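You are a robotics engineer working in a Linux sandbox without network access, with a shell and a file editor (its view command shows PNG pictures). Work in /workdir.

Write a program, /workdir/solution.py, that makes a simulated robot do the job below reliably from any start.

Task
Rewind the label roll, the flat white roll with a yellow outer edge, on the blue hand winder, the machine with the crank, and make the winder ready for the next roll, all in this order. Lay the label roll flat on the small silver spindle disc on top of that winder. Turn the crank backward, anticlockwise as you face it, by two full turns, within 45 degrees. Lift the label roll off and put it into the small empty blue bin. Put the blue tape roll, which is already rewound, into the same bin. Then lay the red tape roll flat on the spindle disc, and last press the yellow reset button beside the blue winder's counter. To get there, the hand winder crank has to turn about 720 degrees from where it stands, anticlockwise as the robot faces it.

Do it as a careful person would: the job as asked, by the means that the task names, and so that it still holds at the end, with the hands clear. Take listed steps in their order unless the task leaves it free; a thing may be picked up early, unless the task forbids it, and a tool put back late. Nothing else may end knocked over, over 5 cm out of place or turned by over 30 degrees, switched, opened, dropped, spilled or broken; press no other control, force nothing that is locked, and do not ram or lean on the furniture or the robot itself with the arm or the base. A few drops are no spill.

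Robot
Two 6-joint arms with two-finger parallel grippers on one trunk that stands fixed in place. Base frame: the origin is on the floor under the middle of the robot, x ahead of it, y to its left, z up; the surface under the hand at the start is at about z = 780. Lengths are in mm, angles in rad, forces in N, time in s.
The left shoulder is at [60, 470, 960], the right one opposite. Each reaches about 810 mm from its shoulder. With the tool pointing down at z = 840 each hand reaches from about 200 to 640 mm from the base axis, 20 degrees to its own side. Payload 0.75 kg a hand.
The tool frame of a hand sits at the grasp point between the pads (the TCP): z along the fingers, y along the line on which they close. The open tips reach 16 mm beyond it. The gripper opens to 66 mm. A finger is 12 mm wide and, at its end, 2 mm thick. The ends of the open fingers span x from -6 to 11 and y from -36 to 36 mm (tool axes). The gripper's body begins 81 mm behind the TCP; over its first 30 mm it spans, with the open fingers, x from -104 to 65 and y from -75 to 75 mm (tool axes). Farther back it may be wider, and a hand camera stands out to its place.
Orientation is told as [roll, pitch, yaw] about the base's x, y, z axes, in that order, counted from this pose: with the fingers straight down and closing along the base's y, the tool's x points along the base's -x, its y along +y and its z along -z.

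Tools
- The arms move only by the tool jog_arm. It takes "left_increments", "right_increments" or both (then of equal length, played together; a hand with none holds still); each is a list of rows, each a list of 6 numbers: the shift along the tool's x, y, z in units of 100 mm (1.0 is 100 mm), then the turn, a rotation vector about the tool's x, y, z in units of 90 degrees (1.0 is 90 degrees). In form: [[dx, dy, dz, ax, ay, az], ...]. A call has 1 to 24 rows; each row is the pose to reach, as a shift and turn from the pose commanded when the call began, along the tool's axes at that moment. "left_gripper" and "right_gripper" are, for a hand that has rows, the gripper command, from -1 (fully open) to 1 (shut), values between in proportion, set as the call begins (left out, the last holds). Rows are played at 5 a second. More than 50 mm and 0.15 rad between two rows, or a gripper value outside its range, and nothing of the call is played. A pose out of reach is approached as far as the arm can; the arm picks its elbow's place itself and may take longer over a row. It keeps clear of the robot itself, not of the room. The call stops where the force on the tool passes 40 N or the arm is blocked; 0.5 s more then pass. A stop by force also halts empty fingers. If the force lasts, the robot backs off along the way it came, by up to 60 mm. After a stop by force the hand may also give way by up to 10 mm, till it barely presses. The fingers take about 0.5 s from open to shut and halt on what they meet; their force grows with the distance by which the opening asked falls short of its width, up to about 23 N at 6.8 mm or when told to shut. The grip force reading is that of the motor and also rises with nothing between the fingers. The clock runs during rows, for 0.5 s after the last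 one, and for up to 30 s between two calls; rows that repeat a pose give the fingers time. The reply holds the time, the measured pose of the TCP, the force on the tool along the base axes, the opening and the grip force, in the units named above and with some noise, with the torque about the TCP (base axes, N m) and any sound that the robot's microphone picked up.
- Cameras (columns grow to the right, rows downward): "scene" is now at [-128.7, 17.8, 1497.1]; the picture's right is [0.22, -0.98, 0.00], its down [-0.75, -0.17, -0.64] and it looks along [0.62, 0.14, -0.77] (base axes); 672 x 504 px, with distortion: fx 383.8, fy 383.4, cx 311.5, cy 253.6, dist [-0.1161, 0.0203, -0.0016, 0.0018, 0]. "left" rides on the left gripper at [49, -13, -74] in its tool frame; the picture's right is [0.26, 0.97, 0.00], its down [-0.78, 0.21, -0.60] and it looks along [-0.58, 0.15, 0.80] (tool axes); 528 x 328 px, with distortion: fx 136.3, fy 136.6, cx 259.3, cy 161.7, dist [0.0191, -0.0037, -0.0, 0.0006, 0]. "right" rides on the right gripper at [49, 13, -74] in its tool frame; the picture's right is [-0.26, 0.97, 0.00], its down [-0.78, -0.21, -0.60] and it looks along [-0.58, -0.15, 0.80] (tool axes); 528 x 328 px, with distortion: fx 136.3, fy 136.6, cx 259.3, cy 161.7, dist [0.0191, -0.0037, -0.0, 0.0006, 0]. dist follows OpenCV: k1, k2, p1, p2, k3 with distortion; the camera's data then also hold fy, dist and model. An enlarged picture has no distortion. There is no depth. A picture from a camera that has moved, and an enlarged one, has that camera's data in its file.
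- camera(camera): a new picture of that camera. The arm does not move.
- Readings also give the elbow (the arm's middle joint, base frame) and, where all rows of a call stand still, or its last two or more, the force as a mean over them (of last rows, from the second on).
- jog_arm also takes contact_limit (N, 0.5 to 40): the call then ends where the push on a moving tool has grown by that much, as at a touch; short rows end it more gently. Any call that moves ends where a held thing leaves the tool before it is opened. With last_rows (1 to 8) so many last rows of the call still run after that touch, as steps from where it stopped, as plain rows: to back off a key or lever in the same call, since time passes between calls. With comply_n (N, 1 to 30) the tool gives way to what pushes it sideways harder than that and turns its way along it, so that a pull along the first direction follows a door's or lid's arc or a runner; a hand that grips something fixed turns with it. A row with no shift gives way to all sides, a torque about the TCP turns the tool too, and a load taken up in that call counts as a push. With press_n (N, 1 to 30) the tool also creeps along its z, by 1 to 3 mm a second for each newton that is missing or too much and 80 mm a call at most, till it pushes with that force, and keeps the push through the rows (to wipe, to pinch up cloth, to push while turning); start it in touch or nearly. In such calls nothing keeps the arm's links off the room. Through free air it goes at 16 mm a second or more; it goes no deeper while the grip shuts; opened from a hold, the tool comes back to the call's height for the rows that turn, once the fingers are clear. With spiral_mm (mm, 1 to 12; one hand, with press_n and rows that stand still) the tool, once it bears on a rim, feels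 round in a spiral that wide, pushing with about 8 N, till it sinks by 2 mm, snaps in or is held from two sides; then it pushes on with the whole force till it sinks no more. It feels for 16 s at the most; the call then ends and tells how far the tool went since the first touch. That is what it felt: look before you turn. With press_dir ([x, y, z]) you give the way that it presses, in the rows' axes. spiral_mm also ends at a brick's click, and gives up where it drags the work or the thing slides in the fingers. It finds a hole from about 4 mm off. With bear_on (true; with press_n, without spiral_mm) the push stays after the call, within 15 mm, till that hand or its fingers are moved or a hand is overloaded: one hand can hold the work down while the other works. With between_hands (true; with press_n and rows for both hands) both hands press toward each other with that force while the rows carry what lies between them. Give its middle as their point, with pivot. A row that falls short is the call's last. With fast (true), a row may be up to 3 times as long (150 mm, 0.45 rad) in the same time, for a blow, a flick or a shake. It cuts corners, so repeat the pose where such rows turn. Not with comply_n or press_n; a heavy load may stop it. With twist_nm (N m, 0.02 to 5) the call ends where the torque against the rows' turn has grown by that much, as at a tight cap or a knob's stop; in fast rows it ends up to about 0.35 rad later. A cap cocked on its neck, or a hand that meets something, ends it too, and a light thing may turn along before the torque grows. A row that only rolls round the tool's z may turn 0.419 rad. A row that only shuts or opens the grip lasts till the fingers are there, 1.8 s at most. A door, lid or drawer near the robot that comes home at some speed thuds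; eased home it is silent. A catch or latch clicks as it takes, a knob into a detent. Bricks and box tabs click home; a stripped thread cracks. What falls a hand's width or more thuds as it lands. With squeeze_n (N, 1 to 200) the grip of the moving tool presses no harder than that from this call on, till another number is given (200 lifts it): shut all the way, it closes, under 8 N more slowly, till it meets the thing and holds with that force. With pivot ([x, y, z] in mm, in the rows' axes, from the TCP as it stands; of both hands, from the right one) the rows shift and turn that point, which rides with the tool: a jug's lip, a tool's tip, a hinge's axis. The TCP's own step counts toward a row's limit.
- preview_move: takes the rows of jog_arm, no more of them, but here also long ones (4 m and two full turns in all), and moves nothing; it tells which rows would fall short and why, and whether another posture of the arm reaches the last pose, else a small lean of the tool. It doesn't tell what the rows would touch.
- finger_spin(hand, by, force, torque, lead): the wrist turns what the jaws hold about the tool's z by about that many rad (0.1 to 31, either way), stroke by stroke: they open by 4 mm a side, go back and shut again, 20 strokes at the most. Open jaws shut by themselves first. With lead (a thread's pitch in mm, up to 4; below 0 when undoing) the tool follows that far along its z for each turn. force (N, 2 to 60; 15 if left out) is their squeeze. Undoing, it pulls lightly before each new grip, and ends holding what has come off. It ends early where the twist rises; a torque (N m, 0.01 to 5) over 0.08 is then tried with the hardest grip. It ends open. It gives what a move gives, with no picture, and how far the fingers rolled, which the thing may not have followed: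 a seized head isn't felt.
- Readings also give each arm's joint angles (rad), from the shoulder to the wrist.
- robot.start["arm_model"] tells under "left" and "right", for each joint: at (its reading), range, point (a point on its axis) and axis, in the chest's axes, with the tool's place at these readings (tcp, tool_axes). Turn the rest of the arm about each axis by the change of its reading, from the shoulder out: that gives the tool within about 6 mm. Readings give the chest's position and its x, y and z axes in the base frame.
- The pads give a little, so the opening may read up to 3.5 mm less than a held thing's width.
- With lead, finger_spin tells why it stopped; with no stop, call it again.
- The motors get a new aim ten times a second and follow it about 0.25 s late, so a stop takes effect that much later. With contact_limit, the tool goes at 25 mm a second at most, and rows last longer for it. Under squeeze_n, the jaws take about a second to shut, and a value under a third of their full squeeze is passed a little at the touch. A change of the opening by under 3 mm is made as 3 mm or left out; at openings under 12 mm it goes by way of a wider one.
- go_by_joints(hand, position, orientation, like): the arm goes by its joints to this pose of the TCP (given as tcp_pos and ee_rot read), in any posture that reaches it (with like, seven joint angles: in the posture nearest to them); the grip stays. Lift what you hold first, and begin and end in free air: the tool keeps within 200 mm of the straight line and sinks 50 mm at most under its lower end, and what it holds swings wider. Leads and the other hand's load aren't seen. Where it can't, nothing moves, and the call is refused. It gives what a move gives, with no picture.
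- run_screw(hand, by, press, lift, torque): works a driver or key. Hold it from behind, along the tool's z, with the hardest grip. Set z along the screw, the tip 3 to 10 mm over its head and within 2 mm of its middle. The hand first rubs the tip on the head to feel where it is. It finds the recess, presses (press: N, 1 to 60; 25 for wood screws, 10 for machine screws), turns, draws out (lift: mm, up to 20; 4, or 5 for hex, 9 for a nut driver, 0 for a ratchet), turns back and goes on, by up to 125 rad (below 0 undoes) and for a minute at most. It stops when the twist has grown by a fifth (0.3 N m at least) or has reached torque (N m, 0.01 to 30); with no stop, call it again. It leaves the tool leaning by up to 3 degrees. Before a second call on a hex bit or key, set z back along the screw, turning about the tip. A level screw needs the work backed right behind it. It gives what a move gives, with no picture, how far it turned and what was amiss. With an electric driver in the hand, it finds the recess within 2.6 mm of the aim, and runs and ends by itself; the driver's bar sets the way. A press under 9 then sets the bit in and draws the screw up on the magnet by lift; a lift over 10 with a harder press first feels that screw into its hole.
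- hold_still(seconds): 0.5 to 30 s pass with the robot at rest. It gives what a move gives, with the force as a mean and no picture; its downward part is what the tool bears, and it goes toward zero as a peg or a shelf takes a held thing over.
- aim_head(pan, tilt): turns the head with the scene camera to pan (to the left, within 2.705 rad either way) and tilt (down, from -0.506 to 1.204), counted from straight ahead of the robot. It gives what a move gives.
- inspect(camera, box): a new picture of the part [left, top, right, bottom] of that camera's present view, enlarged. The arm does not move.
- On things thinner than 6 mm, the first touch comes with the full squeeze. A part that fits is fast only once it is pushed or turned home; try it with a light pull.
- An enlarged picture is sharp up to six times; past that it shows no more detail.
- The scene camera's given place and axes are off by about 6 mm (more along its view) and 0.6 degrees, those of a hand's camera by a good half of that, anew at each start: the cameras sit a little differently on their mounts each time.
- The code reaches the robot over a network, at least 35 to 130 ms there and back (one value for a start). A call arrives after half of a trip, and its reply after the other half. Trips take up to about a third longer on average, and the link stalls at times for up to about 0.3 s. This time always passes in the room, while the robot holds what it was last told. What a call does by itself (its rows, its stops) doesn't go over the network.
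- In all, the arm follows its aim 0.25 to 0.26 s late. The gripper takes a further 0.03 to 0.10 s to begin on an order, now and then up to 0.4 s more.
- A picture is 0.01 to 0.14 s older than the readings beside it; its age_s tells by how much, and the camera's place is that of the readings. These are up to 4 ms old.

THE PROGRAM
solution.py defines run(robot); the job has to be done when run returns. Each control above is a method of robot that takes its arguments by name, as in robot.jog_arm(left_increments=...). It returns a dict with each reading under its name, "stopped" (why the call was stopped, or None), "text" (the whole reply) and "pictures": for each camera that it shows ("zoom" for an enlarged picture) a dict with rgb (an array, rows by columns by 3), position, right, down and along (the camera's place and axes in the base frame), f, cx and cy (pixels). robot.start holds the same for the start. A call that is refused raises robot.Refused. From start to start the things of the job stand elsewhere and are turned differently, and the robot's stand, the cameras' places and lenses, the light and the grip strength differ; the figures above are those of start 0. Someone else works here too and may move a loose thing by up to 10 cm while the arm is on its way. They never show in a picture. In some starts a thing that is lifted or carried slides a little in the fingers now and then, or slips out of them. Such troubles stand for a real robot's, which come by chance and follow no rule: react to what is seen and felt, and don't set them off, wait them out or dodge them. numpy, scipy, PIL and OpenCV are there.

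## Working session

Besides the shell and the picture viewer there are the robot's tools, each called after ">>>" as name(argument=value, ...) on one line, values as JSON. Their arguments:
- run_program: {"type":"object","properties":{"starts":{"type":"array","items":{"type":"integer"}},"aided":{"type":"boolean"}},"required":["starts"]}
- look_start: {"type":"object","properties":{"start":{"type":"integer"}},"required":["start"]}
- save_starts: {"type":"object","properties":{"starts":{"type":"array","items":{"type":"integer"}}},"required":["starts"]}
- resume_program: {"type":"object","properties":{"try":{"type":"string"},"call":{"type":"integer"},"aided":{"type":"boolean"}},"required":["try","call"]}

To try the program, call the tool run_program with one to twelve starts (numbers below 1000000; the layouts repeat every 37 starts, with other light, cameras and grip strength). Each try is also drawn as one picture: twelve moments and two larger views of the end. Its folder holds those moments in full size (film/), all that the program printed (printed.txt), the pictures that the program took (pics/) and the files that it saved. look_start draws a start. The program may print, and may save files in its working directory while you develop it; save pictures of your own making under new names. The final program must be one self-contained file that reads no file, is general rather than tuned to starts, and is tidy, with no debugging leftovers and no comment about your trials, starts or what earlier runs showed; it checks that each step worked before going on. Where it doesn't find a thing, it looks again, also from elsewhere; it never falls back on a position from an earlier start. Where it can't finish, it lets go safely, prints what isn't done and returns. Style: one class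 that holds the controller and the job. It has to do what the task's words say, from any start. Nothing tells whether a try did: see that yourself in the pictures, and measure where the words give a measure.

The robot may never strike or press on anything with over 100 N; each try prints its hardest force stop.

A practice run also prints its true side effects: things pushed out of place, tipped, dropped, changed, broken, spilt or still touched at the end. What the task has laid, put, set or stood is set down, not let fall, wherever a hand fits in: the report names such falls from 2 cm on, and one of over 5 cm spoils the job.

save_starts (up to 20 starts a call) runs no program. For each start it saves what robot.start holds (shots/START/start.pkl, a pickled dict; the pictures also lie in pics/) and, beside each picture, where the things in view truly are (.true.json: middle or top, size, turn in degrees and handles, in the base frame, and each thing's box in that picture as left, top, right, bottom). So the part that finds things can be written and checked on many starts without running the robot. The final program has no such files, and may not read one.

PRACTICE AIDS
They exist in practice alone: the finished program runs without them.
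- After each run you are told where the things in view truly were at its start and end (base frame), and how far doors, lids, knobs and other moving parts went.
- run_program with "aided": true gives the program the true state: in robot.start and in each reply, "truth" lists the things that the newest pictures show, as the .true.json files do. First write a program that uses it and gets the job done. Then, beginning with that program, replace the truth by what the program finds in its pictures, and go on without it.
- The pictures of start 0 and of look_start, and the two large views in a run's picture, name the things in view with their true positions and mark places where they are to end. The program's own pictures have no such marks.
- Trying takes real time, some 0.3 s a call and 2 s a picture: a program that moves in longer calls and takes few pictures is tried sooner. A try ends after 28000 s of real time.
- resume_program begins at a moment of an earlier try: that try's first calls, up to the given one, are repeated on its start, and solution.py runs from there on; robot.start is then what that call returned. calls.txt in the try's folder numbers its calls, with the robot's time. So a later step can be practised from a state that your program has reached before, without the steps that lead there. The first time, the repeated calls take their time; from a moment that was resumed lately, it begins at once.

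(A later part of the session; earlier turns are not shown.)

```bash
cd /workdir && sed -n 430,860p job.py
```

```text
    def forward(self, hand, q):
        q = np.moveaxis(q, -1, 0)
        upper = about(Z, q[0]) @ about(Y, q[1] + ELBOW_OFFSET)
        fore = about(Z, q[0]) @ about(Y, q[1] + q[2])
        R = fore @ about(Z, q[3]) @ about(Y, q[4]) @ about(Z, q[5])
        p = UPPER_ARM * upper[..., 2] + FOREARM * fore[..., 2] + WRIST * R[..., 2]
        return Pose(self.shoulder[hand] + p, R)

    def joints_now(self, hand):
        return self.joints(hand, self.reading(hand))[0]

    def joints_for(self, hand, pose):
        return self.joints(hand, self.as_read(hand, pose))[0]

    def row_counts(self, hand, path, step):
        """How many rows each leg of a joint path needs at step mm a row."""
        p, R = self.forward(hand, path)
        turns = np.linalg.norm(turn_of(np.swapaxes(R[:-1], 1, 2) @ R[1:]), axis=1)
        turns = np.maximum(turns, np.abs(np.diff(path, axis=0)).max(1) / 1.3)
        return np.maximum(np.linalg.norm(np.diff(p, axis=0), axis=1) / step,
                          turns / min(0.11, step / 130))

    def jog(self, hand, rows, **options):
        options[hand + "_increments"] = np.asarray(rows).tolist()
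        self.reply = self.robot.jog_arm(**options)
        if self.reply["stopped"]:
            self.aim[hand], self.trim[hand] = self.reading(hand), np.zeros(6)
            raise Retry(self.reply["stopped"])

    def play(self, hand, poses):
        """Commands these poses one after another, in rows no longer than the robot allows."""
        aims = [self.aim[hand]]
        for pose in poses:
            p, R = compose(inverse(aims[-1]), pose)
            count = 1 + int(max(np.linalg.norm(p) / 46, np.linalg.norm(turn_of(R)) / 0.135))
            aims += [Pose(*parts) for parts in zip(*blend(aims[-1], pose, count))]
        for first in range(1, len(aims), 24):
            part = aims[first:first + 24]
            rows = [compose(inverse(self.aim[hand]), aim) for aim in part]
            self.jog(hand, [np.r_[p / 100, turn_of(R) / (np.pi / 2)] for p, R in rows])
            self.aim[hand] = part[-1]
            p, R = compose(inverse(self.aim[hand]), self.reading(hand))
            if np.linalg.norm(p) > 70 or np.linalg.norm(turn_of(R)) > 0.3:
                self.aim[hand], self.trim[hand] = self.reading(hand), np.zeros(6)
                raise Retry(f"the {hand} arm falls short of its way")

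    def follow(self, hand, path, step, free=True, restarts=2):
        """Runs a joint path, aiming each joint ahead by its sag and its friction.

        In a stretched arm that friction can read as a force; a free move so stopped is restarted.
        """
        now = self.joints_now(hand)
        path = np.vstack([now, path])
        along = np.r_[0, np.cumsum(self.row_counts(hand, path, step) + 1e-6)]
        marks = np.linspace(0, along[-1], int(np.ceil(along[-1])) + 1)
        path = np.stack([np.interp(marks, along, column) for column in path.T], 1)
        aims, bias = [], SAG + self.trim[hand]
        slack = np.clip((self.joints(hand, self.aim[hand])[0] - now - bias) / FRICTION, -1, 1)
        for before, q in zip(path, path[1:]):
            slack = np.clip(slack + (q - before) / 0.001, -1, 1)
            aims.append(self.forward(hand, q + bias + FRICTION * slack))
        try:
            self.play(hand, aims)
        except Retry as why:
            now, reach = self.joints(hand, self.reading(hand))
            if not (free and restarts and reach > LONG_REACH and "force" in str(why)):
                raise
            passed = np.linalg.norm(path[:-1] - now, axis=1).argmin()
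            self.follow(hand, path[passed + 1:], step, free, restarts - 1)
            return
        if free:
            error = (path[-1] - self.joints_now(hand)) * (np.abs(slack) == 1)
            self.trim[hand] = np.clip(self.trim[hand] + 0.5 * error, -0.04, 0.04)

    def line(self, hand, start, end):
        """The joint path of a straight move between two true poses."""
        return self.joints_for(hand, blend(start, end, 8))

    def reach_for(self, hand, pose):
        return self.joints(hand, self.as_read(hand, pose))[1]

    def move(self, hand, goal, step=15.0, within=None, free=True):
        """Moves straight to a true pose; with a tolerance, corrects till it is there."""
        if within and self.reach_for(hand, goal) > FULL_STRETCH:
            raise Retry(f"the {hand} arm is too short for this way")
        trim = self.trim[hand]
        for blocked_from in (18, 12, 9, 7):
            self.follow(hand, self.line(hand, self.pose(hand), goal), step, free)
            error = np.linalg.norm(self.pose(hand).p - goal.p)
            if within is None or error < within:
                return
            if error > blocked_from:
                self.trim[hand] = trim
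                self.relax(hand)
                raise Retry(f"the {hand} hand does not get where it should")

    def move_by(self, hand, offset, **options):
        p, R = self.pose(hand)
        self.move(hand, Pose(p + offset, R), **options)

    def set_gap(self, hand, gap):
        command = float(np.clip(1 - 2 * gap / FULL_GAP, -1, 1))
        self.jog(hand, np.zeros((1, 6)), **{hand + "_gripper": command})

    def within_reach(self, hand, pose, reach=REACH):
        """The pose, drawn back toward the shoulder as far as the arm's length demands."""
        back = unit((self.shoulder[hand] - pose.p) * [1, 1, 0])
        p = pose.p + np.arange(0, 300, 2.5)[:, None] * back
        return Pose(p[np.argmax(self.reach_for(hand, Pose(p, pose.R)) < reach)], pose.R)

    def bent(self, hand, pose):
        """The pose, tipped down where the wrist would be so straight that the arm loses its way."""
        waist, _, _, _, wrist, _ = self.joints_for(hand, pose)
        return Pose(pose.p, about(about(Z, waist) @ Y, max(0.36 - wrist, 0)) @ pose.R)

    def travel(self, hand, goal):
        """Goes up, across and down to a pose, as low as leaves the hand and its load clear."""
        start, solids, outline, best = self.pose(hand), self.solids(), self.outline(hand), None
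        for height in np.arange(TABLE + 60, TABLE + 341, 20):
            for draw_back in (0, 60, 140):
                ends = []
                for end in (start, goal):
                    back = unit((self.shoulder[hand] - end.p) * [1, 1, 0])
                    far = np.linalg.norm((end.p - self.shoulder[hand])[:2]) > 380
                    p = end.p + Z * max(0, height - end.p[2]) + back * draw_back * far
                    ends.append(self.within_reach(hand, self.bent(hand, Pose(p, end.R))))
                legs = [self.line(hand, start, ends[0]),
                        np.linspace(*(self.joints_for(hand, end) for end in ends), 30)[1:],
                        self.line(hand, ends[1], goal)]
                path = np.vstack([self.joints_now(hand), *legs])
                p, R = self.forward(hand, path)
                poses = Pose(p + self.shift[hand], R @ self.twist[hand])
                points = spread(poses, outline)
                room = np.minimum(clearance(points, solids, 45), points[..., 2] - TABLE).min(1)
                off_ends = np.minimum(room[0] + 0.3 * np.linalg.norm(p - p[0], axis=1),
                                      room[-1] + 0.3 * np.linalg.norm(p - p[-1], axis=1))
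                short = np.maximum(np.minimum(35, off_ends) - room, 0).max()
                straight = min(0.3, path[0, 4], path[-1, 4]) - path[:, 4].min()  # of the wrist
                cost = (short ** 2 + excess(straight, 0, 0.02)
                        + np.linalg.norm(np.diff(p, axis=0), axis=1).sum() / 20)
                if best is None or cost < best[0]:
                    best = cost, path[1:]
        self.follow(hand, best[1], 32)

    def holds(self, hand):
        return self.load is not None and self.load.hand == hand

    def outline(self, hand):
        """Points of a hand and its load, in the tool's frame."""
        points = hand_points(self.gap(hand))
        if not self.holds(hand):
            return points
        roll = ROLLS[self.load.name]
        rims = [circle(-Z * roll.height / 2, r, 24)[:, :3] for r in (roll.radius, roll.hole)]
        return np.vstack([points, to_local(self.load.grip, np.vstack(rims))])

    def park(self, hand):
        """Takes a hand out of the scene camera's way; a held roll stays level, over the bench."""
        side = np.sign(self.shoulder[hand][1])
        if self.holds(hand):
            place = Pose(self.shoulder[hand] + [345, -10 * side, -90], np.eye(3))
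            frame = self.best_yaw(hand, self.load.grip, place, self.gap(hand), self.solids())[1]
            self.travel(hand, compose(frame, self.load.grip))
            return
        goal = Pose(self.shoulder[hand] + [260, 30 * side, 40], tool_axes(0.1 * side, 15 * DEG))
        if np.linalg.norm(self.pose(hand).p - goal.p) > 60:
            self.travel(hand, goal)
            self.restate_aim(hand, self.as_read(hand, goal))

    def restate_aim(self, hand, pose):
        """A move by the joints into the usual posture, after which the commanded pose is known."""
        angles = Rotation.from_matrix(pose.R @ FINGERS_DOWN).as_euler("xyz")
        mirror = -np.sign(self.shoulder[hand][1])
        posture = np.insert(self.joints(hand, pose)[0] * [mirror, 1, 1, mirror, 1, mirror], 2, 0)
        try:
            self.reply = self.robot.go_by_joints(hand=hand, position=pose.p.tolist(),
                                                 orientation=angles.tolist(), like=posture.tolist())
        except self.robot.Refused:
            return
        self.aim[hand] = self.reading(hand) if self.reply["stopped"] else pose
        self.trim[hand] = np.zeros(6)

    # ------------------------------------------------------------------------------ pictures

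    def picture(self, camera, region=None):
        """A picture with its edge and colour maps; a hand's is placed where the hand truly is."""
        if region is None:
            reply = self.robot.camera(camera=camera)
        else:
            reply = self.robot.inspect(camera=camera, box=[int(round(v)) for v in region])
        shot = dict(reply["pictures"]["zoom" if region is not None else camera])
        frame = Pose(np.array(shot["position"], float),
                     np.stack([shot["right"], shot["down"], shot["along"]], 1))
        shot["mask"] = np.ones(shot["rgb"].shape[:2], np.float32)
        shot["frame"], white = compose(frame, self.mount["scene"]), self.white
        if camera in HANDS:
            read, true = self.reading(camera), self.pose(camera)
            shot["frame"] = compose(true, self.mount[camera], inverse(read), frame)
            for finger in finger_points(self.gap(camera)):
                self.blank(shot, to_base(true, finger))
            white = np.median(shot["rgb"][shot["mask"] == 0], 0) + 10  # the fingers are grey
        self.add_maps(shot, white)
        return shot

    @staticmethod
    def add_maps(shot, white):
        gains = white.mean() / white
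        rgb = (shot["rgb"] * (gains / 255)).astype(np.float32)
        shot["tone"] = cv2.GaussianBlur(np.sqrt(rgb), (0, 0), 0.8)
        gx, gy = (cv2.Sobel(shot["tone"], cv2.CV_32F, i, 1 - i) / 8 for i in (1, 0))
        power = (gx * gx + gy * gy).sum(2)
        floor = 0.010 ** 2 + 5 * np.median(power)
        shot["edges"] = np.dstack([(gx * gx - gy * gy).sum(2), (2 * gx * gy).sum(2)]) / (
            power + floor)[..., None]
        rgb = np.minimum(rgb, np.float32(gains.min()))  # what is overexposed stays white
        r, g, b = np.moveaxis(cv2.GaussianBlur(rgb, (0, 0), 0.8) + 0.02, 2, 0)
        high, low = np.maximum(np.maximum(r, g), b), np.minimum(np.minimum(r, g), b)
        blue, red = (b - np.maximum(r, g)) / b, (r - np.maximum(g, b)) / r
        ramps = {BLUE: (blue, 0.3, 0.55), BLUISH: (blue, -0.02, 0.25), RED: (red, 0.02, 0.3),
                 YELLOW: ((np.minimum(r, g) - b) / high, 0.25, 0.55),
                 BROWN: (np.minimum((r - b) / (r + b), g / r - 0.5), -0.08, 0.08),
                 PALE: (np.minimum(low / high, high + 0.4), 0.65, 0.85),
                 DARK: (np.minimum(low / high, 1.05 - high), 0.5, 0.75)}
        rivals = (BLUISH, RED)  # glare pales both, so each also counts against the other
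        shot["colours"] = {colour: np.clip((v - a) / (z - a), -0.7 * (colour in rivals), 1)
                           for colour, (v, a, z) in ramps.items()}

    @staticmethod
    def project(shot, points):
        q = to_local(shot["frame"], points)
        depth = np.maximum(q[..., 2], 1.0)
        x, y = np.clip(q[..., 0] / depth, -9, 9), np.clip(q[..., 1] / depth, -9, 9)
        if "dist" in shot:
            k1, k2, p1, p2, k3 = shot["dist"]
            r2 = np.minimum(x * x + y * y, 2 * (shot["cx"] / shot["f"]) ** 2)
            k = 1 + r2 * (k1 + r2 * (k2 + r2 * k3))
            x, y = (x * k + 2 * p1 * x * y + p2 * (r2 + 2 * x * x),
                    y * k + 2 * p2 * x * y + p1 * (r2 + 2 * y * y))
        fx, fy = shot["f"], shot.get("fy", shot["f"])
        return np.stack([fx * x + shot["cx"], fy * y + shot["cy"]], -1)

    @staticmethod
    def sample(image, pixels):
        """The image's values at a 2D array of pixels, and zero outside it."""
        return cv2.remap(image, pixels.astype(np.float32), None, cv2.INTER_LINEAR)

    def blank(self, shot, points):
        """Marks what lies behind a convex body as not to be used."""
        pixels = np.clip(self.project(shot, points), -2000, 2000).astype(np.int32)
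        hull = cv2.convexHull(pixels)
        cv2.fillConvexPoly(shot["mask"], hull, 0)
        cv2.polylines(shot["mask"], [hull], True, 0, 7)

    def zoom(self, points):
        """An enlarged scene picture that holds all these points."""
        height, width = self.overview["rgb"].shape[:2]
        pixels = self.project(self.overview, points)
        low, high = pixels.min(0) - 6, pixels.max(0) + 6
        size = np.array([width, height]) * np.clip(((high - low) / [width, height]).max(), 1 / 5, 1)
        corner = np.clip((low + high - size) / 2, 0, [width, height] - size)
        return self.picture("scene", np.r_[corner, corner + size])

    @staticmethod
    def hidden(shot, points, solids):
        """Which points lie behind one of the solids."""
        eye, steps = shot["frame"].p, np.arange(2, 260, 2.5)
        rays = points[:, None] + unit(eye - points)[:, None] * steps[:, None]
        before_eye = steps < np.linalg.norm(eye - points, axis=1)[:, None]
        return ((clearance(rays, solids, 1.0) < -0.9) & before_eye).any(1)

    def visible(self, shot, model, solids):
        """The part of a model that shows in a picture, its edge points spaced evenly there."""
        def shown(rows):
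            if len(rows):
                pixels = self.project(shot, rows[:, :3])
                rows = rows[self.sample(shot["mask"], pixels[None])[0] > 0.9]
            return rows[~self.hidden(shot, rows[:, :3], solids)]

        edges = shown(model.edges)
        ends = [self.project(shot, edges[:, :3] + along * edges[:, 3:]) for along in (0, STEP)]
        lengths = np.linalg.norm(ends[1] - ends[0], axis=1)
        marks = np.floor(np.cumsum(lengths) / max(2.5, lengths.sum() / 280))
        return Model(edges[np.diff(marks, prepend=0) > 0], shown(model.probes))

    def match(self, shot, model, pivot, moves, blur=0.0):
        """How well edges and colours fit, for each of the model's shifts and turns about pivot."""
        edges = shot["edges"] * shot["mask"][..., None]
        if blur:
            edges = cv2.GaussianBlur(edges, (0, 0), blur) * np.sqrt(1 + (blur / 1.5) ** 2)
        scores = []
        for part in np.array_split(moves, 1 + len(moves) // 1500):
            Rt, centre = np.swapaxes(turn(part[:, 3:]), 1, 2), pivot + part[:, None, :3]
            points = (model.edges[:, :3] - pivot) @ Rt + centre
            pixels = self.project(shot, points)
            t = self.project(shot, points + model.edges[:, 3:] @ Rt) - pixels
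            a, b = np.moveaxis(self.sample(edges, pixels), -1, 0)
            tx, ty = t[..., 0], t[..., 1]
            agree = (a * (ty * ty - tx * tx) - b * 2 * tx * ty) / (tx * tx + ty * ty + 1e-9)
            colour, wanted = np.ones(len(part)), np.unique(model.probes[:, 3]).astype(int)
            for k in wanted:
                probes = (model.probes[model.probes[:, 3] == k, :3] - pivot) @ Rt + centre
                share = self.sample(shot["colours"][k], self.project(shot, probes)).mean(1)
                colour *= (0.03 + 0.97 * np.maximum(share, 0)) ** (1 / len(wanted))
            scores.append(np.c_[agree.mean(1), colour])
        return np.vstack(scores)

    def search(self, shot, model, pivot, moves, jitter, weight=np.zeros((6, 6))):
        """Breeds the best of the tried moves, ever finer; weight holds the moves near zero."""
        distance = np.median(np.linalg.norm(model.edges[:, :3] - shot["frame"].p, axis=1))
        for scale in (1.0, 0.7, 0.45, 0.3, 0.15):
            blur = min(0.5 * scale * jitter[:3].max() * shot["f"] / distance, 5.0)
            score = self.match(shot, model, pivot, moves, blur) @ [1, 0.6]
            best = moves[np.argsort(PRIOR * ((moves @ weight) * moves).sum(1) - score)[:60]]
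            young = self.random.normal(np.repeat(best, 16, 0), 0.7 * scale * jitter)
            moves = np.vstack([best, young])
        return best[0]

    def slopes(self, shot, edges, pivot):
        """Each edge point's pixel and normal, and how far a shift or turn moves it along that."""
        points = edges[:, :3]
        pixels = self.project(shot, points)
        normal = unit(self.project(shot, points + edges[:, 3:]) - pixels)[:, ::-1] * [1, -1]
        pulls = np.stack([((self.project(shot, points + 0.1 * axis) - pixels) * normal).sum(1) / 0.1
                          for axis in (X, Y, Z)], 1)
        return pixels, normal, np.hstack([pulls, np.cross(points - pivot, pulls)])

    def refine(self, shot, model, pivot, move, weight):
        """Draws the model onto the nearest edges; gives the move."""
        def slopes_now():
            R = turn(move[3:])
            edges = placed(model, Pose(pivot + move[:3] - R @ pivot, R)).edges
            return self.slopes(shot, edges, pivot + move[:3])

        index = np.arange(len(model.edges))
        for width in (4.0, 3.0, 2.0, 2.0):
            pixels, normal, _ = slopes_now()
            offsets = np.arange(-width - 1, width + 1.1, 0.5)
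            tones = self.sample(shot["tone"], pixels[:, None] + offsets[:, None] * normal[:, None])
            slope = np.linalg.norm(tones[:, 2:] - tones[:, :-2], axis=2)
            before, here, after = slope[:, :-2], slope[:, 1:-1], slope[:, 2:]
            merit = ((here >= before) & (here > after) & (here > 0.015)) * np.sqrt(here) * np.exp(
                -0.5 * (offsets[2:-2] / width) ** 2)
            k = merit.argmax(1)
            a, b, c = before[index, k], here[index, k], after[index, k]
            found = offsets[k + 2] + 0.25 * (a - c) / np.minimum(a - 2 * b + c, -1e-9)
            target = pixels + found[:, None] * normal
            for _ in range(3):
                pixels, _, J = slopes_now()
                errors = ((pixels - target) * normal).sum(1)
                trust = (merit.max(1) > 0) / ((1 + (2.5 * errors / width) ** 2) * EDGE_DOUBT) ** 2
                move = move - np.linalg.solve(J.T @ (J * trust[:, None]) + weight,
                                              J.T @ (trust * errors) + weight @ move)
        return move

    def locate(self, shot, build, pose, doubt, others=(), wide=True):
        """Fits one thing near a pose; gives its pose and how well its edges and colours fit.

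        build(pose, eye) gives the thing's model, in the base frame, and its solids.
        """
        doubt = np.maximum(doubt, 1e-4)
        weight, eye, move = np.diag(doubt ** -2.0), shot["frame"].p, np.zeros(6)
        for stage in ("search", "refine", "judge")[0 if wide else 1:]:
            now = Pose(pose.p + move[:3], turn(move[3:]) @ pose.R)
            model, solids = build(now, eye)
            model = self.visible(shot, model, [*solids, *others])
            if len(model.edges) < 20:
                return now, np.zeros(2)
            if stage == "judge":
                return now, self.match(shot, model, now.p, np.zeros((1, 6)))[0]
            back = turn(-move[3:])
            model = placed(model, Pose(pose.p - back @ now.p, back))
            if stage == "search":
                moves = self.random.normal(size=(2500, 6)) * doubt
                move = self.search(shot, model, pose.p, moves, doubt / 2, weight)
            else:
                move = self.refine(shot, model, pose.p, move, weight)

    # ------------------------------------------------------------------------------ the room

    @staticmethod
    def roll_builder(name):
        roll = ROLLS[name]
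        return lambda pose, eye: (placed(roll_model(roll, to_local(pose, eye)), pose),
                                  [roll_solid(roll, pose)])

    @staticmethod
    def build_bin(pose, eye):
        return placed(bin_model(), pose), bin_solids(pose)

    def build_winder(self, pose, eye, crank=None):
        """The winder; with the crank's angle, the crank is a part of its model."""
        model = winder_model(to_local(pose, eye))
        if crank is not None:
            model = joined(model, crank_model(crank, to_local(pose, eye)))
        return placed(model, pose), self.winder_solids(pose, crank)

    def winder_solids(self, pose, crank=None):
        """The housing with what stands out from it; the last two solids are the crank."""
        tubes = ((DISC - 12 * Z, DISC, DISC_RADIUS), (DISC, DISC + PIN_HEIGHT * Z, 3.5),
                 (BUTTON, BUTTON * [0, 1, 1], BUTTON_RADIUS), (HUB - 14 * X, HUB, 13.5),
                 *crank_tubes(self.crank if crank is None else crank))
        return [box(pose, *HOUSING),
                *(tube(to_base(pose, a), to_base(pose, b), radius) for a, b, radius in tubes)]

    def solids(self, but=None, work=None):
        """All that a hand must keep clear of, the table aside, when it works at a place."""
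        solids = [box(ORIGIN, (-300, 170), (-700, 700), (600, 835))]  # own deck
        if self.winder:
            solids += self.winder_solids(self.winder)[:-2 if but == "crank" else None]
            solids += [box(self.winder, *b) for b in KEEP_OUT]
        if self.bin and work and self.in_bin(work.p):
            solids += bin_solids(self.bin, THICK_WALL)
        elif self.bin:
            solids += bin_solids(self.bin) + [box(self.bin, (-96, 77), (-64, 64), (0, 64))]
        return solids + self.roll_solids(but) + self.litter

    def roll_solids(self, but=None):
        return [roll_solid(ROLLS[name], pose) for name, pose in self.rolls.items() if name != but]

    def sweep(self, shot, model, places, yaws=(0.0,), count=3, apart=45.0):
        """The best few distinct poses for an upright model among these places."""
        rows = grid(np.arange(len(places)), yaws)
        moves = np.c_[places[rows[:, 0].astype(int)], np.outer(rows[:, 1], Z)]
        distance = np.linalg.norm(places.mean(0) - shot["frame"].p)
        model = Model(model.edges[::1 + len(model.edges) // 150], model.probes)
        score = self.match(shot, model, np.zeros(3), moves, 3.0 * shot["f"] / distance) @ [1, 1]
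        poses = []
        for _ in range(count):
            best = moves[score.argmax()]
            poses.append(Pose(best[:3], turn(best[3:])))
            near = np.linalg.norm(moves[:, :3] - best[:3], axis=1) < apart
```

```bash
cd /workdir && sed -n 860,1280p job.py
```

```text
            near = np.linalg.norm(moves[:, :3] - best[:3], axis=1) < apart
            score[near & (np.cos(moves[:, 5] - best[5]) > 0.5)] = -9
        return poses

    def find_winder(self):
        shot = self.overview
        model = winder_model(shot["frame"].p - [600, 300, TABLE])
        places = grid(np.arange(400, 800, 8), np.arange(-100, 600, 8), [TABLE])
        guesses = self.sweep(shot, model, places, np.arange(-24, 25, 8) * DEG, 2)
        doubt = np.array([8, 8, 0, 0, 0, 4 * DEG])
        pose, score = max((self.locate(shot, self.build_winder, guess, doubt) for guess in guesses),
                          key=lambda fit: fit[1].sum())
        close = self.zoom(to_base(pose, grid((-100, 220), (-260, 80), (0, 200))))
        doubt = np.array([8, 8, 8, DEG, DEG, DEG])
        for scale in (1.0, 0.7, 0.4):
            fits = [self.locate(close, self.build_winder, pose, scale * doubt) for _ in range(2)]
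            pose, score = max(fits, key=lambda fit: fit[1][0])
        if score[0] < 0.4 or score[1] < 0.4:
            return None
        pixels = self.project(close, to_base(pose, grid(*BARE_PANEL)))
        self.white = np.median(self.sample(close["rgb"], pixels[None])[0], 0) + 10
        return self.level_scene_camera(close["frame"], pose)

    def level_scene_camera(self, frame, seen):
        """Corrects the scene camera by the winder, which stands on the table; gives its pose."""
        R = align(seen.R[:, 2], Z)
        error = Pose(frame.p - R @ frame.p, R)
        error = raised(error, TABLE - to_base(error, seen.p)[2])
        self.mount["scene"] = compose(self.mount["scene"], inverse(frame), error, frame)
        self.face(self.pan)
        return compose(error, seen)

    def find_bin(self, shot):
        places = to_base(self.winder, grid(*(np.arange(a, b, 10) for a, b in BENCH), [0]))
        blue = cv2.GaussianBlur(shot["colours"][BLUE], (0, 0), shot["f"] / 25)
        blue = self.sample(blue, self.project(shot, places + 35 * Z)[None])[0]
        places = places[np.argsort(-blue)[:500]]
        guesses = self.sweep(shot, bin_rim(), places, np.arange(0, 360, 8) * DEG, 3)
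        doubt = np.array([7, 7, 0, 0, 0, 4 * DEG])
        fits = [self.locate(shot, self.build_bin, guess, doubt) for guess in guesses]
        first = max(fits, key=lambda fit: fit[1].prod())[0]
        turned = [compose(first, Pose(x * X, about(Z, np.pi))) for x in (-30, 0, 30)]
        fits += [self.locate(shot, self.build_bin, guess, doubt) for guess in turned]
        pose, score = max(fits, key=lambda fit: fit[1] @ [1, 0.3])
        return pose if score[0] > 0.35 and score[1] > 0.4 else None

    def in_bin(self, p):
        x, y, z = np.moveaxis(to_local(self.bin, p), -1, 0)
        return (-96 < x) & (x < 90) & (np.abs(y) < 62) & (z < BIN_HEIGHT)

    def resting_places(self, roll):
        """Where the middle of a roll may be when it lies flat: bench, bin, winder and disc."""
        bench = to_base(self.winder, grid(*(np.arange(a, b, 6) for a, b in BENCH), [0]))
        bench = bench[clearance(bench + 10 * Z, [box(self.winder, *HOUSING)]) > 30]
        bench[self.in_bin(bench), 2] += BIN_FLOOR
        top = grid(*(np.arange(a, b, 5) for a, b in HOUSING[:2]), [HOUSING[2][1] + 1])
        top[np.linalg.norm((top - DISC)[:, :2], axis=1) < DISC_RADIUS + roll.radius, 2] = DISC[2]
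        places = np.vstack([bench, to_base(self.winder, top)]) + Z * roll.height / 2
        taken = [solid._replace(bore=0.0) for solid in self.roll_solids()]
        return places[clearance(places, taken + [box(self.winder, *b) for b in KEEP_OUT]) > 10]

    def find_roll(self, shot, name, places, doubt, guesses=(), count=4):
        """The best pose of a roll near one of these places or guesses, and how well it fits."""
        build = self.roll_builder(name)
        middle = Pose(places.mean(0), np.eye(3))
        model, solids = build(middle, shot["frame"].p)
        model = Model(*(rows[~self.hidden(shot, rows[:, :3], solids)] for rows in model))
        model = placed(model, inverse(middle))
        guesses = [*guesses, *self.sweep(shot, model, places, count=count)]
        fits = [self.locate(shot, build, guess, doubt, self.screens()) for guess in guesses]
        fits.sort(key=lambda fit: -fit[1].prod())
        pose, score = fits[0]
        if score[0] < 0.7:
            starts = [raised(fit[0], 3) for fit in (fits[0], fits[0], fits[1])]
            for _ in range(2):
                fits = [self.locate(shot, build, at, LEANING, self.screens()) for at in starts]
                leant = max(fits, key=lambda fit: fit[1].prod())
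                starts = [leant[0]] * 2
                if leant[1].prod() > score.prod() + 0.1 and leant[1][0] > 0.5:
                    pose, score = leant
        return pose, score[0] * (score[1] > 0.3)

    def screens(self):
        """What a roll can be hidden behind."""
        return self.winder_solids(self.winder) + bin_solids(self.bin)

    def hidden_share(self, name, pose):
        """How much of a roll at this pose the scene camera cannot see."""
        rim = to_base(pose, circle(np.zeros(3), ROLLS[name].radius, 24)[:, :3])
        return self.hidden(self.overview, rim, self.screens()).mean()

    def find_litter(self, shot):
        """Small loose things on the bench, seen by their thin dark lines."""
        xs, ys = np.arange(BENCH[0][0] - 10, -10, 2.0), np.arange(*BENCH[1], 2.0)
        places = to_base(self.winder, grid(xs, ys, [4]))
        tone = shot["tone"][..., 1:].mean(2)
        lines = cv2.morphologyEx(tone, cv2.MORPH_BLACKHAT, np.ones((7, 7), np.uint8))
        lines = self.sample(lines, self.project(shot, places).reshape(len(xs), len(ys), 2))
        for straight in ((1, 60), (60, 1)):  # the bench's edge and seam
            wide = cv2.dilate(lines, np.ones((3, 3), np.uint8))
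            lines *= cv2.morphologyEx(wide, cv2.MORPH_OPEN, np.ones(straight, np.uint8)) < 0.025
        marked = np.flatnonzero(lines > 0.035)
        solids = [s._replace(half=s.half + 8, bore=None) for s in self.solids()]
        marked = marked[~self.hidden(shot, places[marked], solids)]
        image = np.zeros(lines.shape, np.uint8)
        image.flat[marked] = 1
        image = cv2.dilate(image, np.ones((5, 5), np.uint8))
        _, _, stats, middles = cv2.connectedComponentsWithStats(image)
        middles = middles[(stats[:, 2:4].min(1) > 12) & (stats[:, 2:4].max(1) < 45)]
        feet = to_base(self.winder, np.c_[xs[0] + 2 * middles[:, 1], ys[0] + 2 * middles[:, 0],
                                          np.zeros(len(middles))])
        return [tube(foot, foot + 9 * Z, 26) for foot in feet]

    def face(self, pan):
        self.reply = self.robot.aim_head(pan=pan, tilt=0.8)
        self.overview = self.picture("scene")

    def first_found(self, find):
        """Looks from one place after another till find(picture) gives something."""
        for pan in (self.pan - 0.5, self.pan + 0.5):
            self.face(pan)
            found = find(self.overview)
            self.face(self.pan)
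            if found:
                return found
        for hand, x, y in LOOKOUTS:
            if not self.holds(hand):
                self.set_gap(hand, FULL_GAP)
                self.travel(hand, compose(self.winder, Pose(np.array([x, y, 190.0]), FINGERS_DOWN)))
                found = find(self.picture(hand))
                self.park(hand)
                if found:
                    return found
        return None

    def survey(self):
        """Parks the hands and finds the bin, the rolls and the litter anew."""
        for hand in HANDS:
            self.park(hand)
            # A thing that was moved may have misled the hand.
            self.shift[hand] = self.usual_shift + capped(self.shift[hand] - self.usual_shift, 18)
            self.twist[hand] = turn(capped(turn_of(self.twist[hand]), 7 * DEG))
        if self.surveyed is self.reply:
            return
        shot = self.zoom(to_base(self.winder, grid((BENCH[0][0], 230), (-640, 130), (0, 60))))
        found = self.find_bin(shot) or self.first_found(self.find_bin)
        if found is None:
            raise Retry("the bin is not in sight")
        known = {name: compose(found, inverse(self.bin), pose) if self.in_bin(pose.p) else pose
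                 for name, pose in self.rolls.items()}
        self.bin, self.rolls = found, {}
        for name, roll in ROLLS.items():
            if self.load and self.load.name == name:
                continue
            last = [known[name]] if name in known else []
            pose, merit = self.find_roll(shot, name, self.resting_places(roll), LYING, last)
            screened = last and (self.in_bin(last[0].p) or self.hidden_share(name, last[0]) > 0.3)
            if merit > (0.6 if screened else 0.5):
                self.rolls[name] = pose
            elif screened:
                self.rolls[name] = last[0]
        self.litter = []
        self.litter = self.find_litter(shot)
        self.surveyed = self.reply

    def seek(self, name):
        """Looks from other places for a roll that the survey has missed."""
        def find(shot):
            pose, merit = self.find_roll(shot, name, self.resting_places(ROLLS[name]), 2 * LYING)
            return pose if merit > 0.5 else None

        pose = self.first_found(find)
        if pose is None:
            raise Retry(f"the {name} is not in sight")
        self.rolls[name] = pose
        self.litter = [bit for bit in self.litter
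                       if np.linalg.norm(bit.p - pose.p) > ROLLS[name].radius + 15]

    def lies(self, name, goal):
        """Whether a roll is known to lie in the bin, or flat on the disc."""
        pose = self.rolls.get(name)
        if pose is None or goal == "bin":
            return pose is not None and self.in_bin(pose.p)
        offset = to_local(self.winder, pose.p) - DISC - Z * ROLLS[name].height / 2
        return np.linalg.norm(offset[:2]) < 15 and abs(offset[2]) < 8 and lean_of(pose) < 10 * DEG

    # ------------------------------------------------------------------- the hands' own sight

    def calibrate_camera(self, hand):
        """Learns from the open fingers in its picture how a hand's camera is mounted."""
        self.set_gap(hand, FULL_GAP)
        shot, tool = self.picture(hand), self.pose(hand)
        shot["mask"][:] = 1
        model = finger_model(self.gap(hand))
        seen, score = self.locate(shot, lambda pose, eye: (placed(model, pose), []), tool,
                                  np.array([4, 4, 4] + [0.4 * DEG] * 3))
        if score[0] > 0.6:
            self.mount[hand] = compose(inverse(seen), tool, self.mount[hand])

    def correct(self, hand, seen, known):
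        """A thing at known showed at seen: the hand is out by as much."""
        true, read = compose(known, inverse(seen), self.pose(hand)), self.reading(hand)
        self.shift[hand], self.twist[hand] = true.p - read.p, read.R.T @ true.R

    def load_solids(self, hand):
        if not self.holds(hand):
            return []
        solid = roll_solid(ROLLS[self.load.name], compose(self.pose(hand), inverse(self.load.grip)))
        return [solid._replace(half=solid.half + 3, bore=0.0)]

    def look(self, hand):
        """A picture from a hand's camera; it also measures how a held roll hangs in the fingers."""
        shot, tool = self.picture(hand), self.pose(hand)
        if not self.holds(hand):
            return shot
        _, name, before = self.load

        def fit(grip, doubt):
            view = dict(shot, frame=compose(grip, inverse(tool), shot["frame"]))
            seen, score = self.locate(view, self.roll_builder(name), ORIGIN, doubt)
            return compose(inverse(seen), grip), score[0] * (score[1] > 0.3)

        grip, merit = fit(before, HELD)
        if merit < 0.6:
            fits = [fit(wall_grip(ROLLS[name], tilt * DEG, np.sign(before.p[1])), 1.5 * HELD)
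                    for tilt in range(-20, 56, 15)]
            fits.append(fit(max(fits, key=lambda rival: rival[1])[0], HELD))
            grip, merit = max([(grip, merit), *fits], key=lambda rival: rival[1])
        if merit > 0.45:
            self.load = Load(hand, name, grip)
            if grip.R[2] @ before.R[2] < np.cos(22 * DEG):
                raise Retry(f"the {name} has swung round in the fingers")
        return shot

    def sight(self, shot, hand, build, pose, doubt, wide=True):
        """Where a large thing shows in a hand's picture, and how well it fits there."""
        others = self.load_solids(hand) + self.roll_solids()
        pivot = Pose(self.pose(hand).p, np.eye(3))  # the hand's errors turn about the hand
        offset = compose(inverse(pivot), pose)
        seen, score = self.locate(shot, lambda at, eye: build(compose(at, offset), eye), pivot,
                                  doubt, others, wide)
        return compose(seen, offset), score[0]

    def surprise(self, hand, seen, known, doubt):
        """The hand's error that would explain a sighting, in parts of the doubt."""
        error, p = compose(known, inverse(seen)), self.pose(hand).p
        return np.r_[to_base(error, p) - p, turn_of(error.R)] / doubt

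    def sight_well(self, hand, shot, build, known, doubt, rivals=()):
        """Corrects a hand by a large thing at a known place, unless that has been moved."""
        def merit(fit):
            squares = self.surprise(hand, fit[0], known, doubt) ** 2
            return fit[1] - PRIOR * (min(squares[:2].sum(), 16) + squares[2:].sum())

        fits = [self.sight(shot, hand, build, rival, doubt) for rival in rivals]
        for scales in ((0.7, 1, 1, 1.6), (1, 1, 1.3, 1.3, 1.6, 1.6, 2, 2)):
            fits += [self.sight(shot, hand, build, known, scale * doubt) for scale in scales]
            seen, score = max(fits, key=merit)
            if score > 0.55:
                break
        if score < 0.4 or np.abs(self.surprise(hand, seen, known, doubt)).max() > 4.5:
            raise Retry(f"the {hand} camera does not show what it should")
        self.correct(hand, seen, known)

    def still_there(self, hand, build, pose):
        """Whether a large thing shows where it just has; if so it trims the hand's place."""
        seen, score = self.sight(self.look(hand), hand, build, pose, NEAR / 2, wide=False)
        if score > 0.35:
            self.correct(hand, seen, pose)
        return score > 0.35

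    def vantage(self, hand, shot, hover, build, pose):
        """The tool's pose near hover from which a large thing best tells where the tool is."""
        steps = np.arange(-90, 91, 30)
        offsets = grid(steps, steps, (0, 40))
        views = Pose(hover.p + offsets, np.tile(hover.R, (len(offsets), 1, 1)))
        cost = 0.1 * self.costs(hand, views, self.outline(hand), self.solids(), 0 * Z)
        cost += 0.012 * np.linalg.norm(offsets, axis=1) + self.whim(len(cost))
        weight = np.diag((1.5 * FAR) ** -2.0)
        for i, p in enumerate(views.p):
            into_shot = compose(self.pose(hand), inverse(Pose(p, hover.R)))
            model, solids = build(compose(into_shot, pose), shot["frame"].p)
            edges = self.visible(shot, model, solids + self.load_solids(hand)).edges
            J = self.slopes(shot, edges, to_base(into_shot, hover.p))[2] / (2 * EDGE_DOUBT)
            cost[i] += np.sqrt(np.trace(np.linalg.inv(J.T @ J + weight)[:3, :3]))
        return Pose(views.p[cost.argmin()], hover.R)

    def expect_winder(self):
        """At the winder the left hand will be out by about as much as it was there before."""
        self.shift["left"], self.twist["left"] = self.error_at_winder

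    def sight_winder(self, hand, doubt):
        build = partial(self.build_winder, crank=self.crank)
        self.sight_well(hand, self.look(hand), build, self.winder, doubt)

    def sight_bin(self, hand, doubt):
        """The bin may have been moved, so rival places for it are tried too."""
        shot, steps = self.look(hand), np.arange(-110, 111, 7)
        rim = placed(bin_rim()._replace(probes=np.zeros((0, 4))), self.bin._replace(p=0))
        places, yaws = self.bin.p + grid(steps, steps, [0]), np.arange(-24, 25, 6) * DEG
        rivals = [Pose(p, R @ self.bin.R) for p, R in self.sweep(shot, rim, places, yaws, 3, 25)]
        self.sight_well(hand, shot, self.build_bin, self.bin, doubt, rivals)

    def sight_crank(self, hand):
        """Finds the hand's place and the crank's angle together."""
        shot = self.look(hand)
        for doubt in (NEAR, FAR):
            fits, angle = {}, self.crank
            for offsets in ((0, -10, 10), (-5, 5), (-2.5, 2.5)):
                for crank in angle + np.array(offsets) * DEG:
                    build = partial(self.build_winder, crank=crank)
                    fits[crank] = self.sight(shot, hand, build, self.winder, doubt)
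                angle = max(fits, key=lambda crank: fits[crank][1])
            seen, score = fits[angle]
            if score > 0.45:
                self.crank = angle
                self.correct(hand, seen, self.winder)
                return
        raise Retry("the crank is not where it should be")

    def see_roll(self, hand, name, span):
        """Where a roll shows in a hand's camera, up to about span from its known place."""
        known, steps = self.rolls[name], np.arange(-span, span + 1, 5)
        places = known.p + grid(steps, steps, (-12, 0, 12))
        doubt = np.array([5, 5, 5, 3 * DEG, 3 * DEG, 0])
        seen, merit = self.find_roll(self.picture(hand), name, places, doubt, [known], 2)
        if merit < 0.4:
            del self.rolls[name]
            raise Retry(f"the {name} is not where it was")
        return Pose(seen.p, align(known.R[:, 2], seen.R[:, 2]) @ known.R)

    def sight_roll(self, hand, name, span):
        """Small differences are the hand's own errors; beyond them the roll has moved or leans."""
        known, seen = self.rolls[name], self.see_roll(hand, name, span)
        offset = (seen.p - known.p) * [1, 1, 0]
        moved = offset - capped(offset, 18)
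        leans = lean_of(known) > 6 * DEG or lean_of(seen) > 11 * DEG
        self.rolls[name] = Pose(known.p + moved, seen.R if leans else known.R)
        self.correct(hand, seen, self.rolls[name])
        if np.linalg.norm(moved) > 20:
            raise Retry(f"the {name} has been moved")

    # ------------------------------------------------------------------------------ planning

    def whim(self, count):
        """Random costs that grow with the setbacks, so that a failed way gives way to others."""
        return min(self.setbacks, 6) ** 1.5 / 3 * self.random.random(count)

    def costs(self, hand, poses, points, solids, way_in):
        """What speaks against each of many tool poses: reach, wrist and nearness to things."""
        cost = self.whim(len(poses.p))
        for p in (poses.p, poses.p + way_in):
            q, reach = self.joints(hand, self.as_read(hand, Pose(p, poses.R)))
            cost += (excess(reach, LONG_REACH - 15, 18) + excess(reach, 575, 7)
                     + excess(reach, REACH - 5, 2) + excess(-reach, -260, 20)
                     + excess(-q[:, 4], -0.55, 0.25) + excess(-q[:, 4], -0.28, 0.02)
                     + excess(q[:, 4], 1.9, 0.05) + excess(np.abs(q[:, 3]), 0.5, 0.8)
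                     + excess(np.abs(q[:, 3]), 1.4, 0.05) + excess(np.abs(q[:, 5]), 0.6, 1.2)
                     + excess(np.abs(q[:, 5]), 2.3, 0.05))
        fair = np.flatnonzero(cost < TOO_COSTLY)
        if len(fair):
            cloud = spread(Pose(poses.p[fair], poses.R[fair]), points)
            wanted = 6 + np.clip(-points[:, 2] / 6, 0, 14)  # more room away from the fingertips
            room = np.minimum(clearance(cloud, solids, 20), cloud[..., 2] - TABLE + 2)
            lack = ((wanted - room) / wanted).max(1)
            cost[fair] += excess(lack, 0, 0.4) + excess(lack, 0.85, 0.04)
        return cost

    def best_yaw(self, hand, grip, place, gap, solids):
        """The least cost of a grip on a roll at this place, and the roll's frame for it."""
        frames = Pose(place.p, place.R @ about(Z, YAWS))
        height = DESCENTS["bin" if self.in_bin(place.p) else "bench"][0]
        cost = self.costs(hand, compose(frames, grip), hand_points(gap), solids, height * Z)
        return cost.min(), Pose(place.p, frames.R[cost.argmin()])

    def tilt_cost(self, place, tilt):
        """A hand that is tilted far sees little of the bin under it."""
        return (tilt / 0.8) ** 2 + excess(tilt, 25 * DEG, 8 * DEG) * self.in_bin(place.p)

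    def grip_costs(self, name, place):
        roll, gap, solids = ROLLS[name], open_gap(ROLLS[name]), self.solids(name, place)
        return np.array([self.best_yaw(hand, wall_grip(roll, tilt, side), place, gap, solids)[0]
                         + self.tilt_cost(place, tilt) for hand, tilt, side in GRIPS])

    def goal_places(self, name, goal):
        """Where a roll may be laid. In the bin the first goes to the back, the second beside it."""
        roll = ROLLS[name]
        if goal == "disc":
            return [Pose(to_base(self.winder, DISC + Z * roll.height / 2), np.eye(3))]
        inside = [(to_local(self.bin, pose.p), ROLLS[n].radius) for n, pose in self.rolls.items()
                  if n != name and self.in_bin(pose.p)]
        back, side = roll.radius - 94, 60 - roll.radius
        xs = np.arange(back, 83 - roll.radius, 2)
        spots = grid(xs, (-side, side), [BIN_FLOOR + roll.height / 2])
        room = np.full(len(spots), 4.0)
        for p, radius in inside:
            room = np.minimum(room, np.hypot(*(spots - p).T[:2]) - radius - roll.radius)
        good = spots[room > room.max() - 1.5]
        rearmost = [good[good[:, 1] == y][0] for y in np.unique(good[:, 1])]
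        return [Pose(to_base(self.bin, spot), np.eye(3)) for spot in rearmost]

    def relay_places(self, name):
        """Free places on the bench, where one hand can leave a roll for another grip."""
        roll = ROLLS[name]
        spots = grid(np.arange(BENCH[0][0] + 85, 200, 10), np.arange(-500, 60, 10), [0])
        spots = to_base(self.winder, spots)
        columns = spots[:, None] + np.outer([5, 35, 66], Z)
        room = clearance(columns, self.solids(but=name), 130).min(1)
        far = np.max([np.linalg.norm(spots - self.shoulder[hand], axis=1) for hand in HANDS], 0)
        score = np.minimum(room - roll.radius, 50) - 0.25 * far
        score[room < roll.radius + 12] = -np.inf
        places = []
        while len(places) < 10 and np.isfinite(score.max()):
            best = score.argmax()
            place = Pose(spots[best] + Z * roll.height / 2, np.eye(3))
            places.append((place, excess(roll.radius + 35 - room[best], 0, 8)
                           + 20 * self.hidden_share(name, place)))
            score[np.linalg.norm(spots - spots[best], axis=1) < 45] = -np.inf
        return places

    def destinations(self, name, goal):
```

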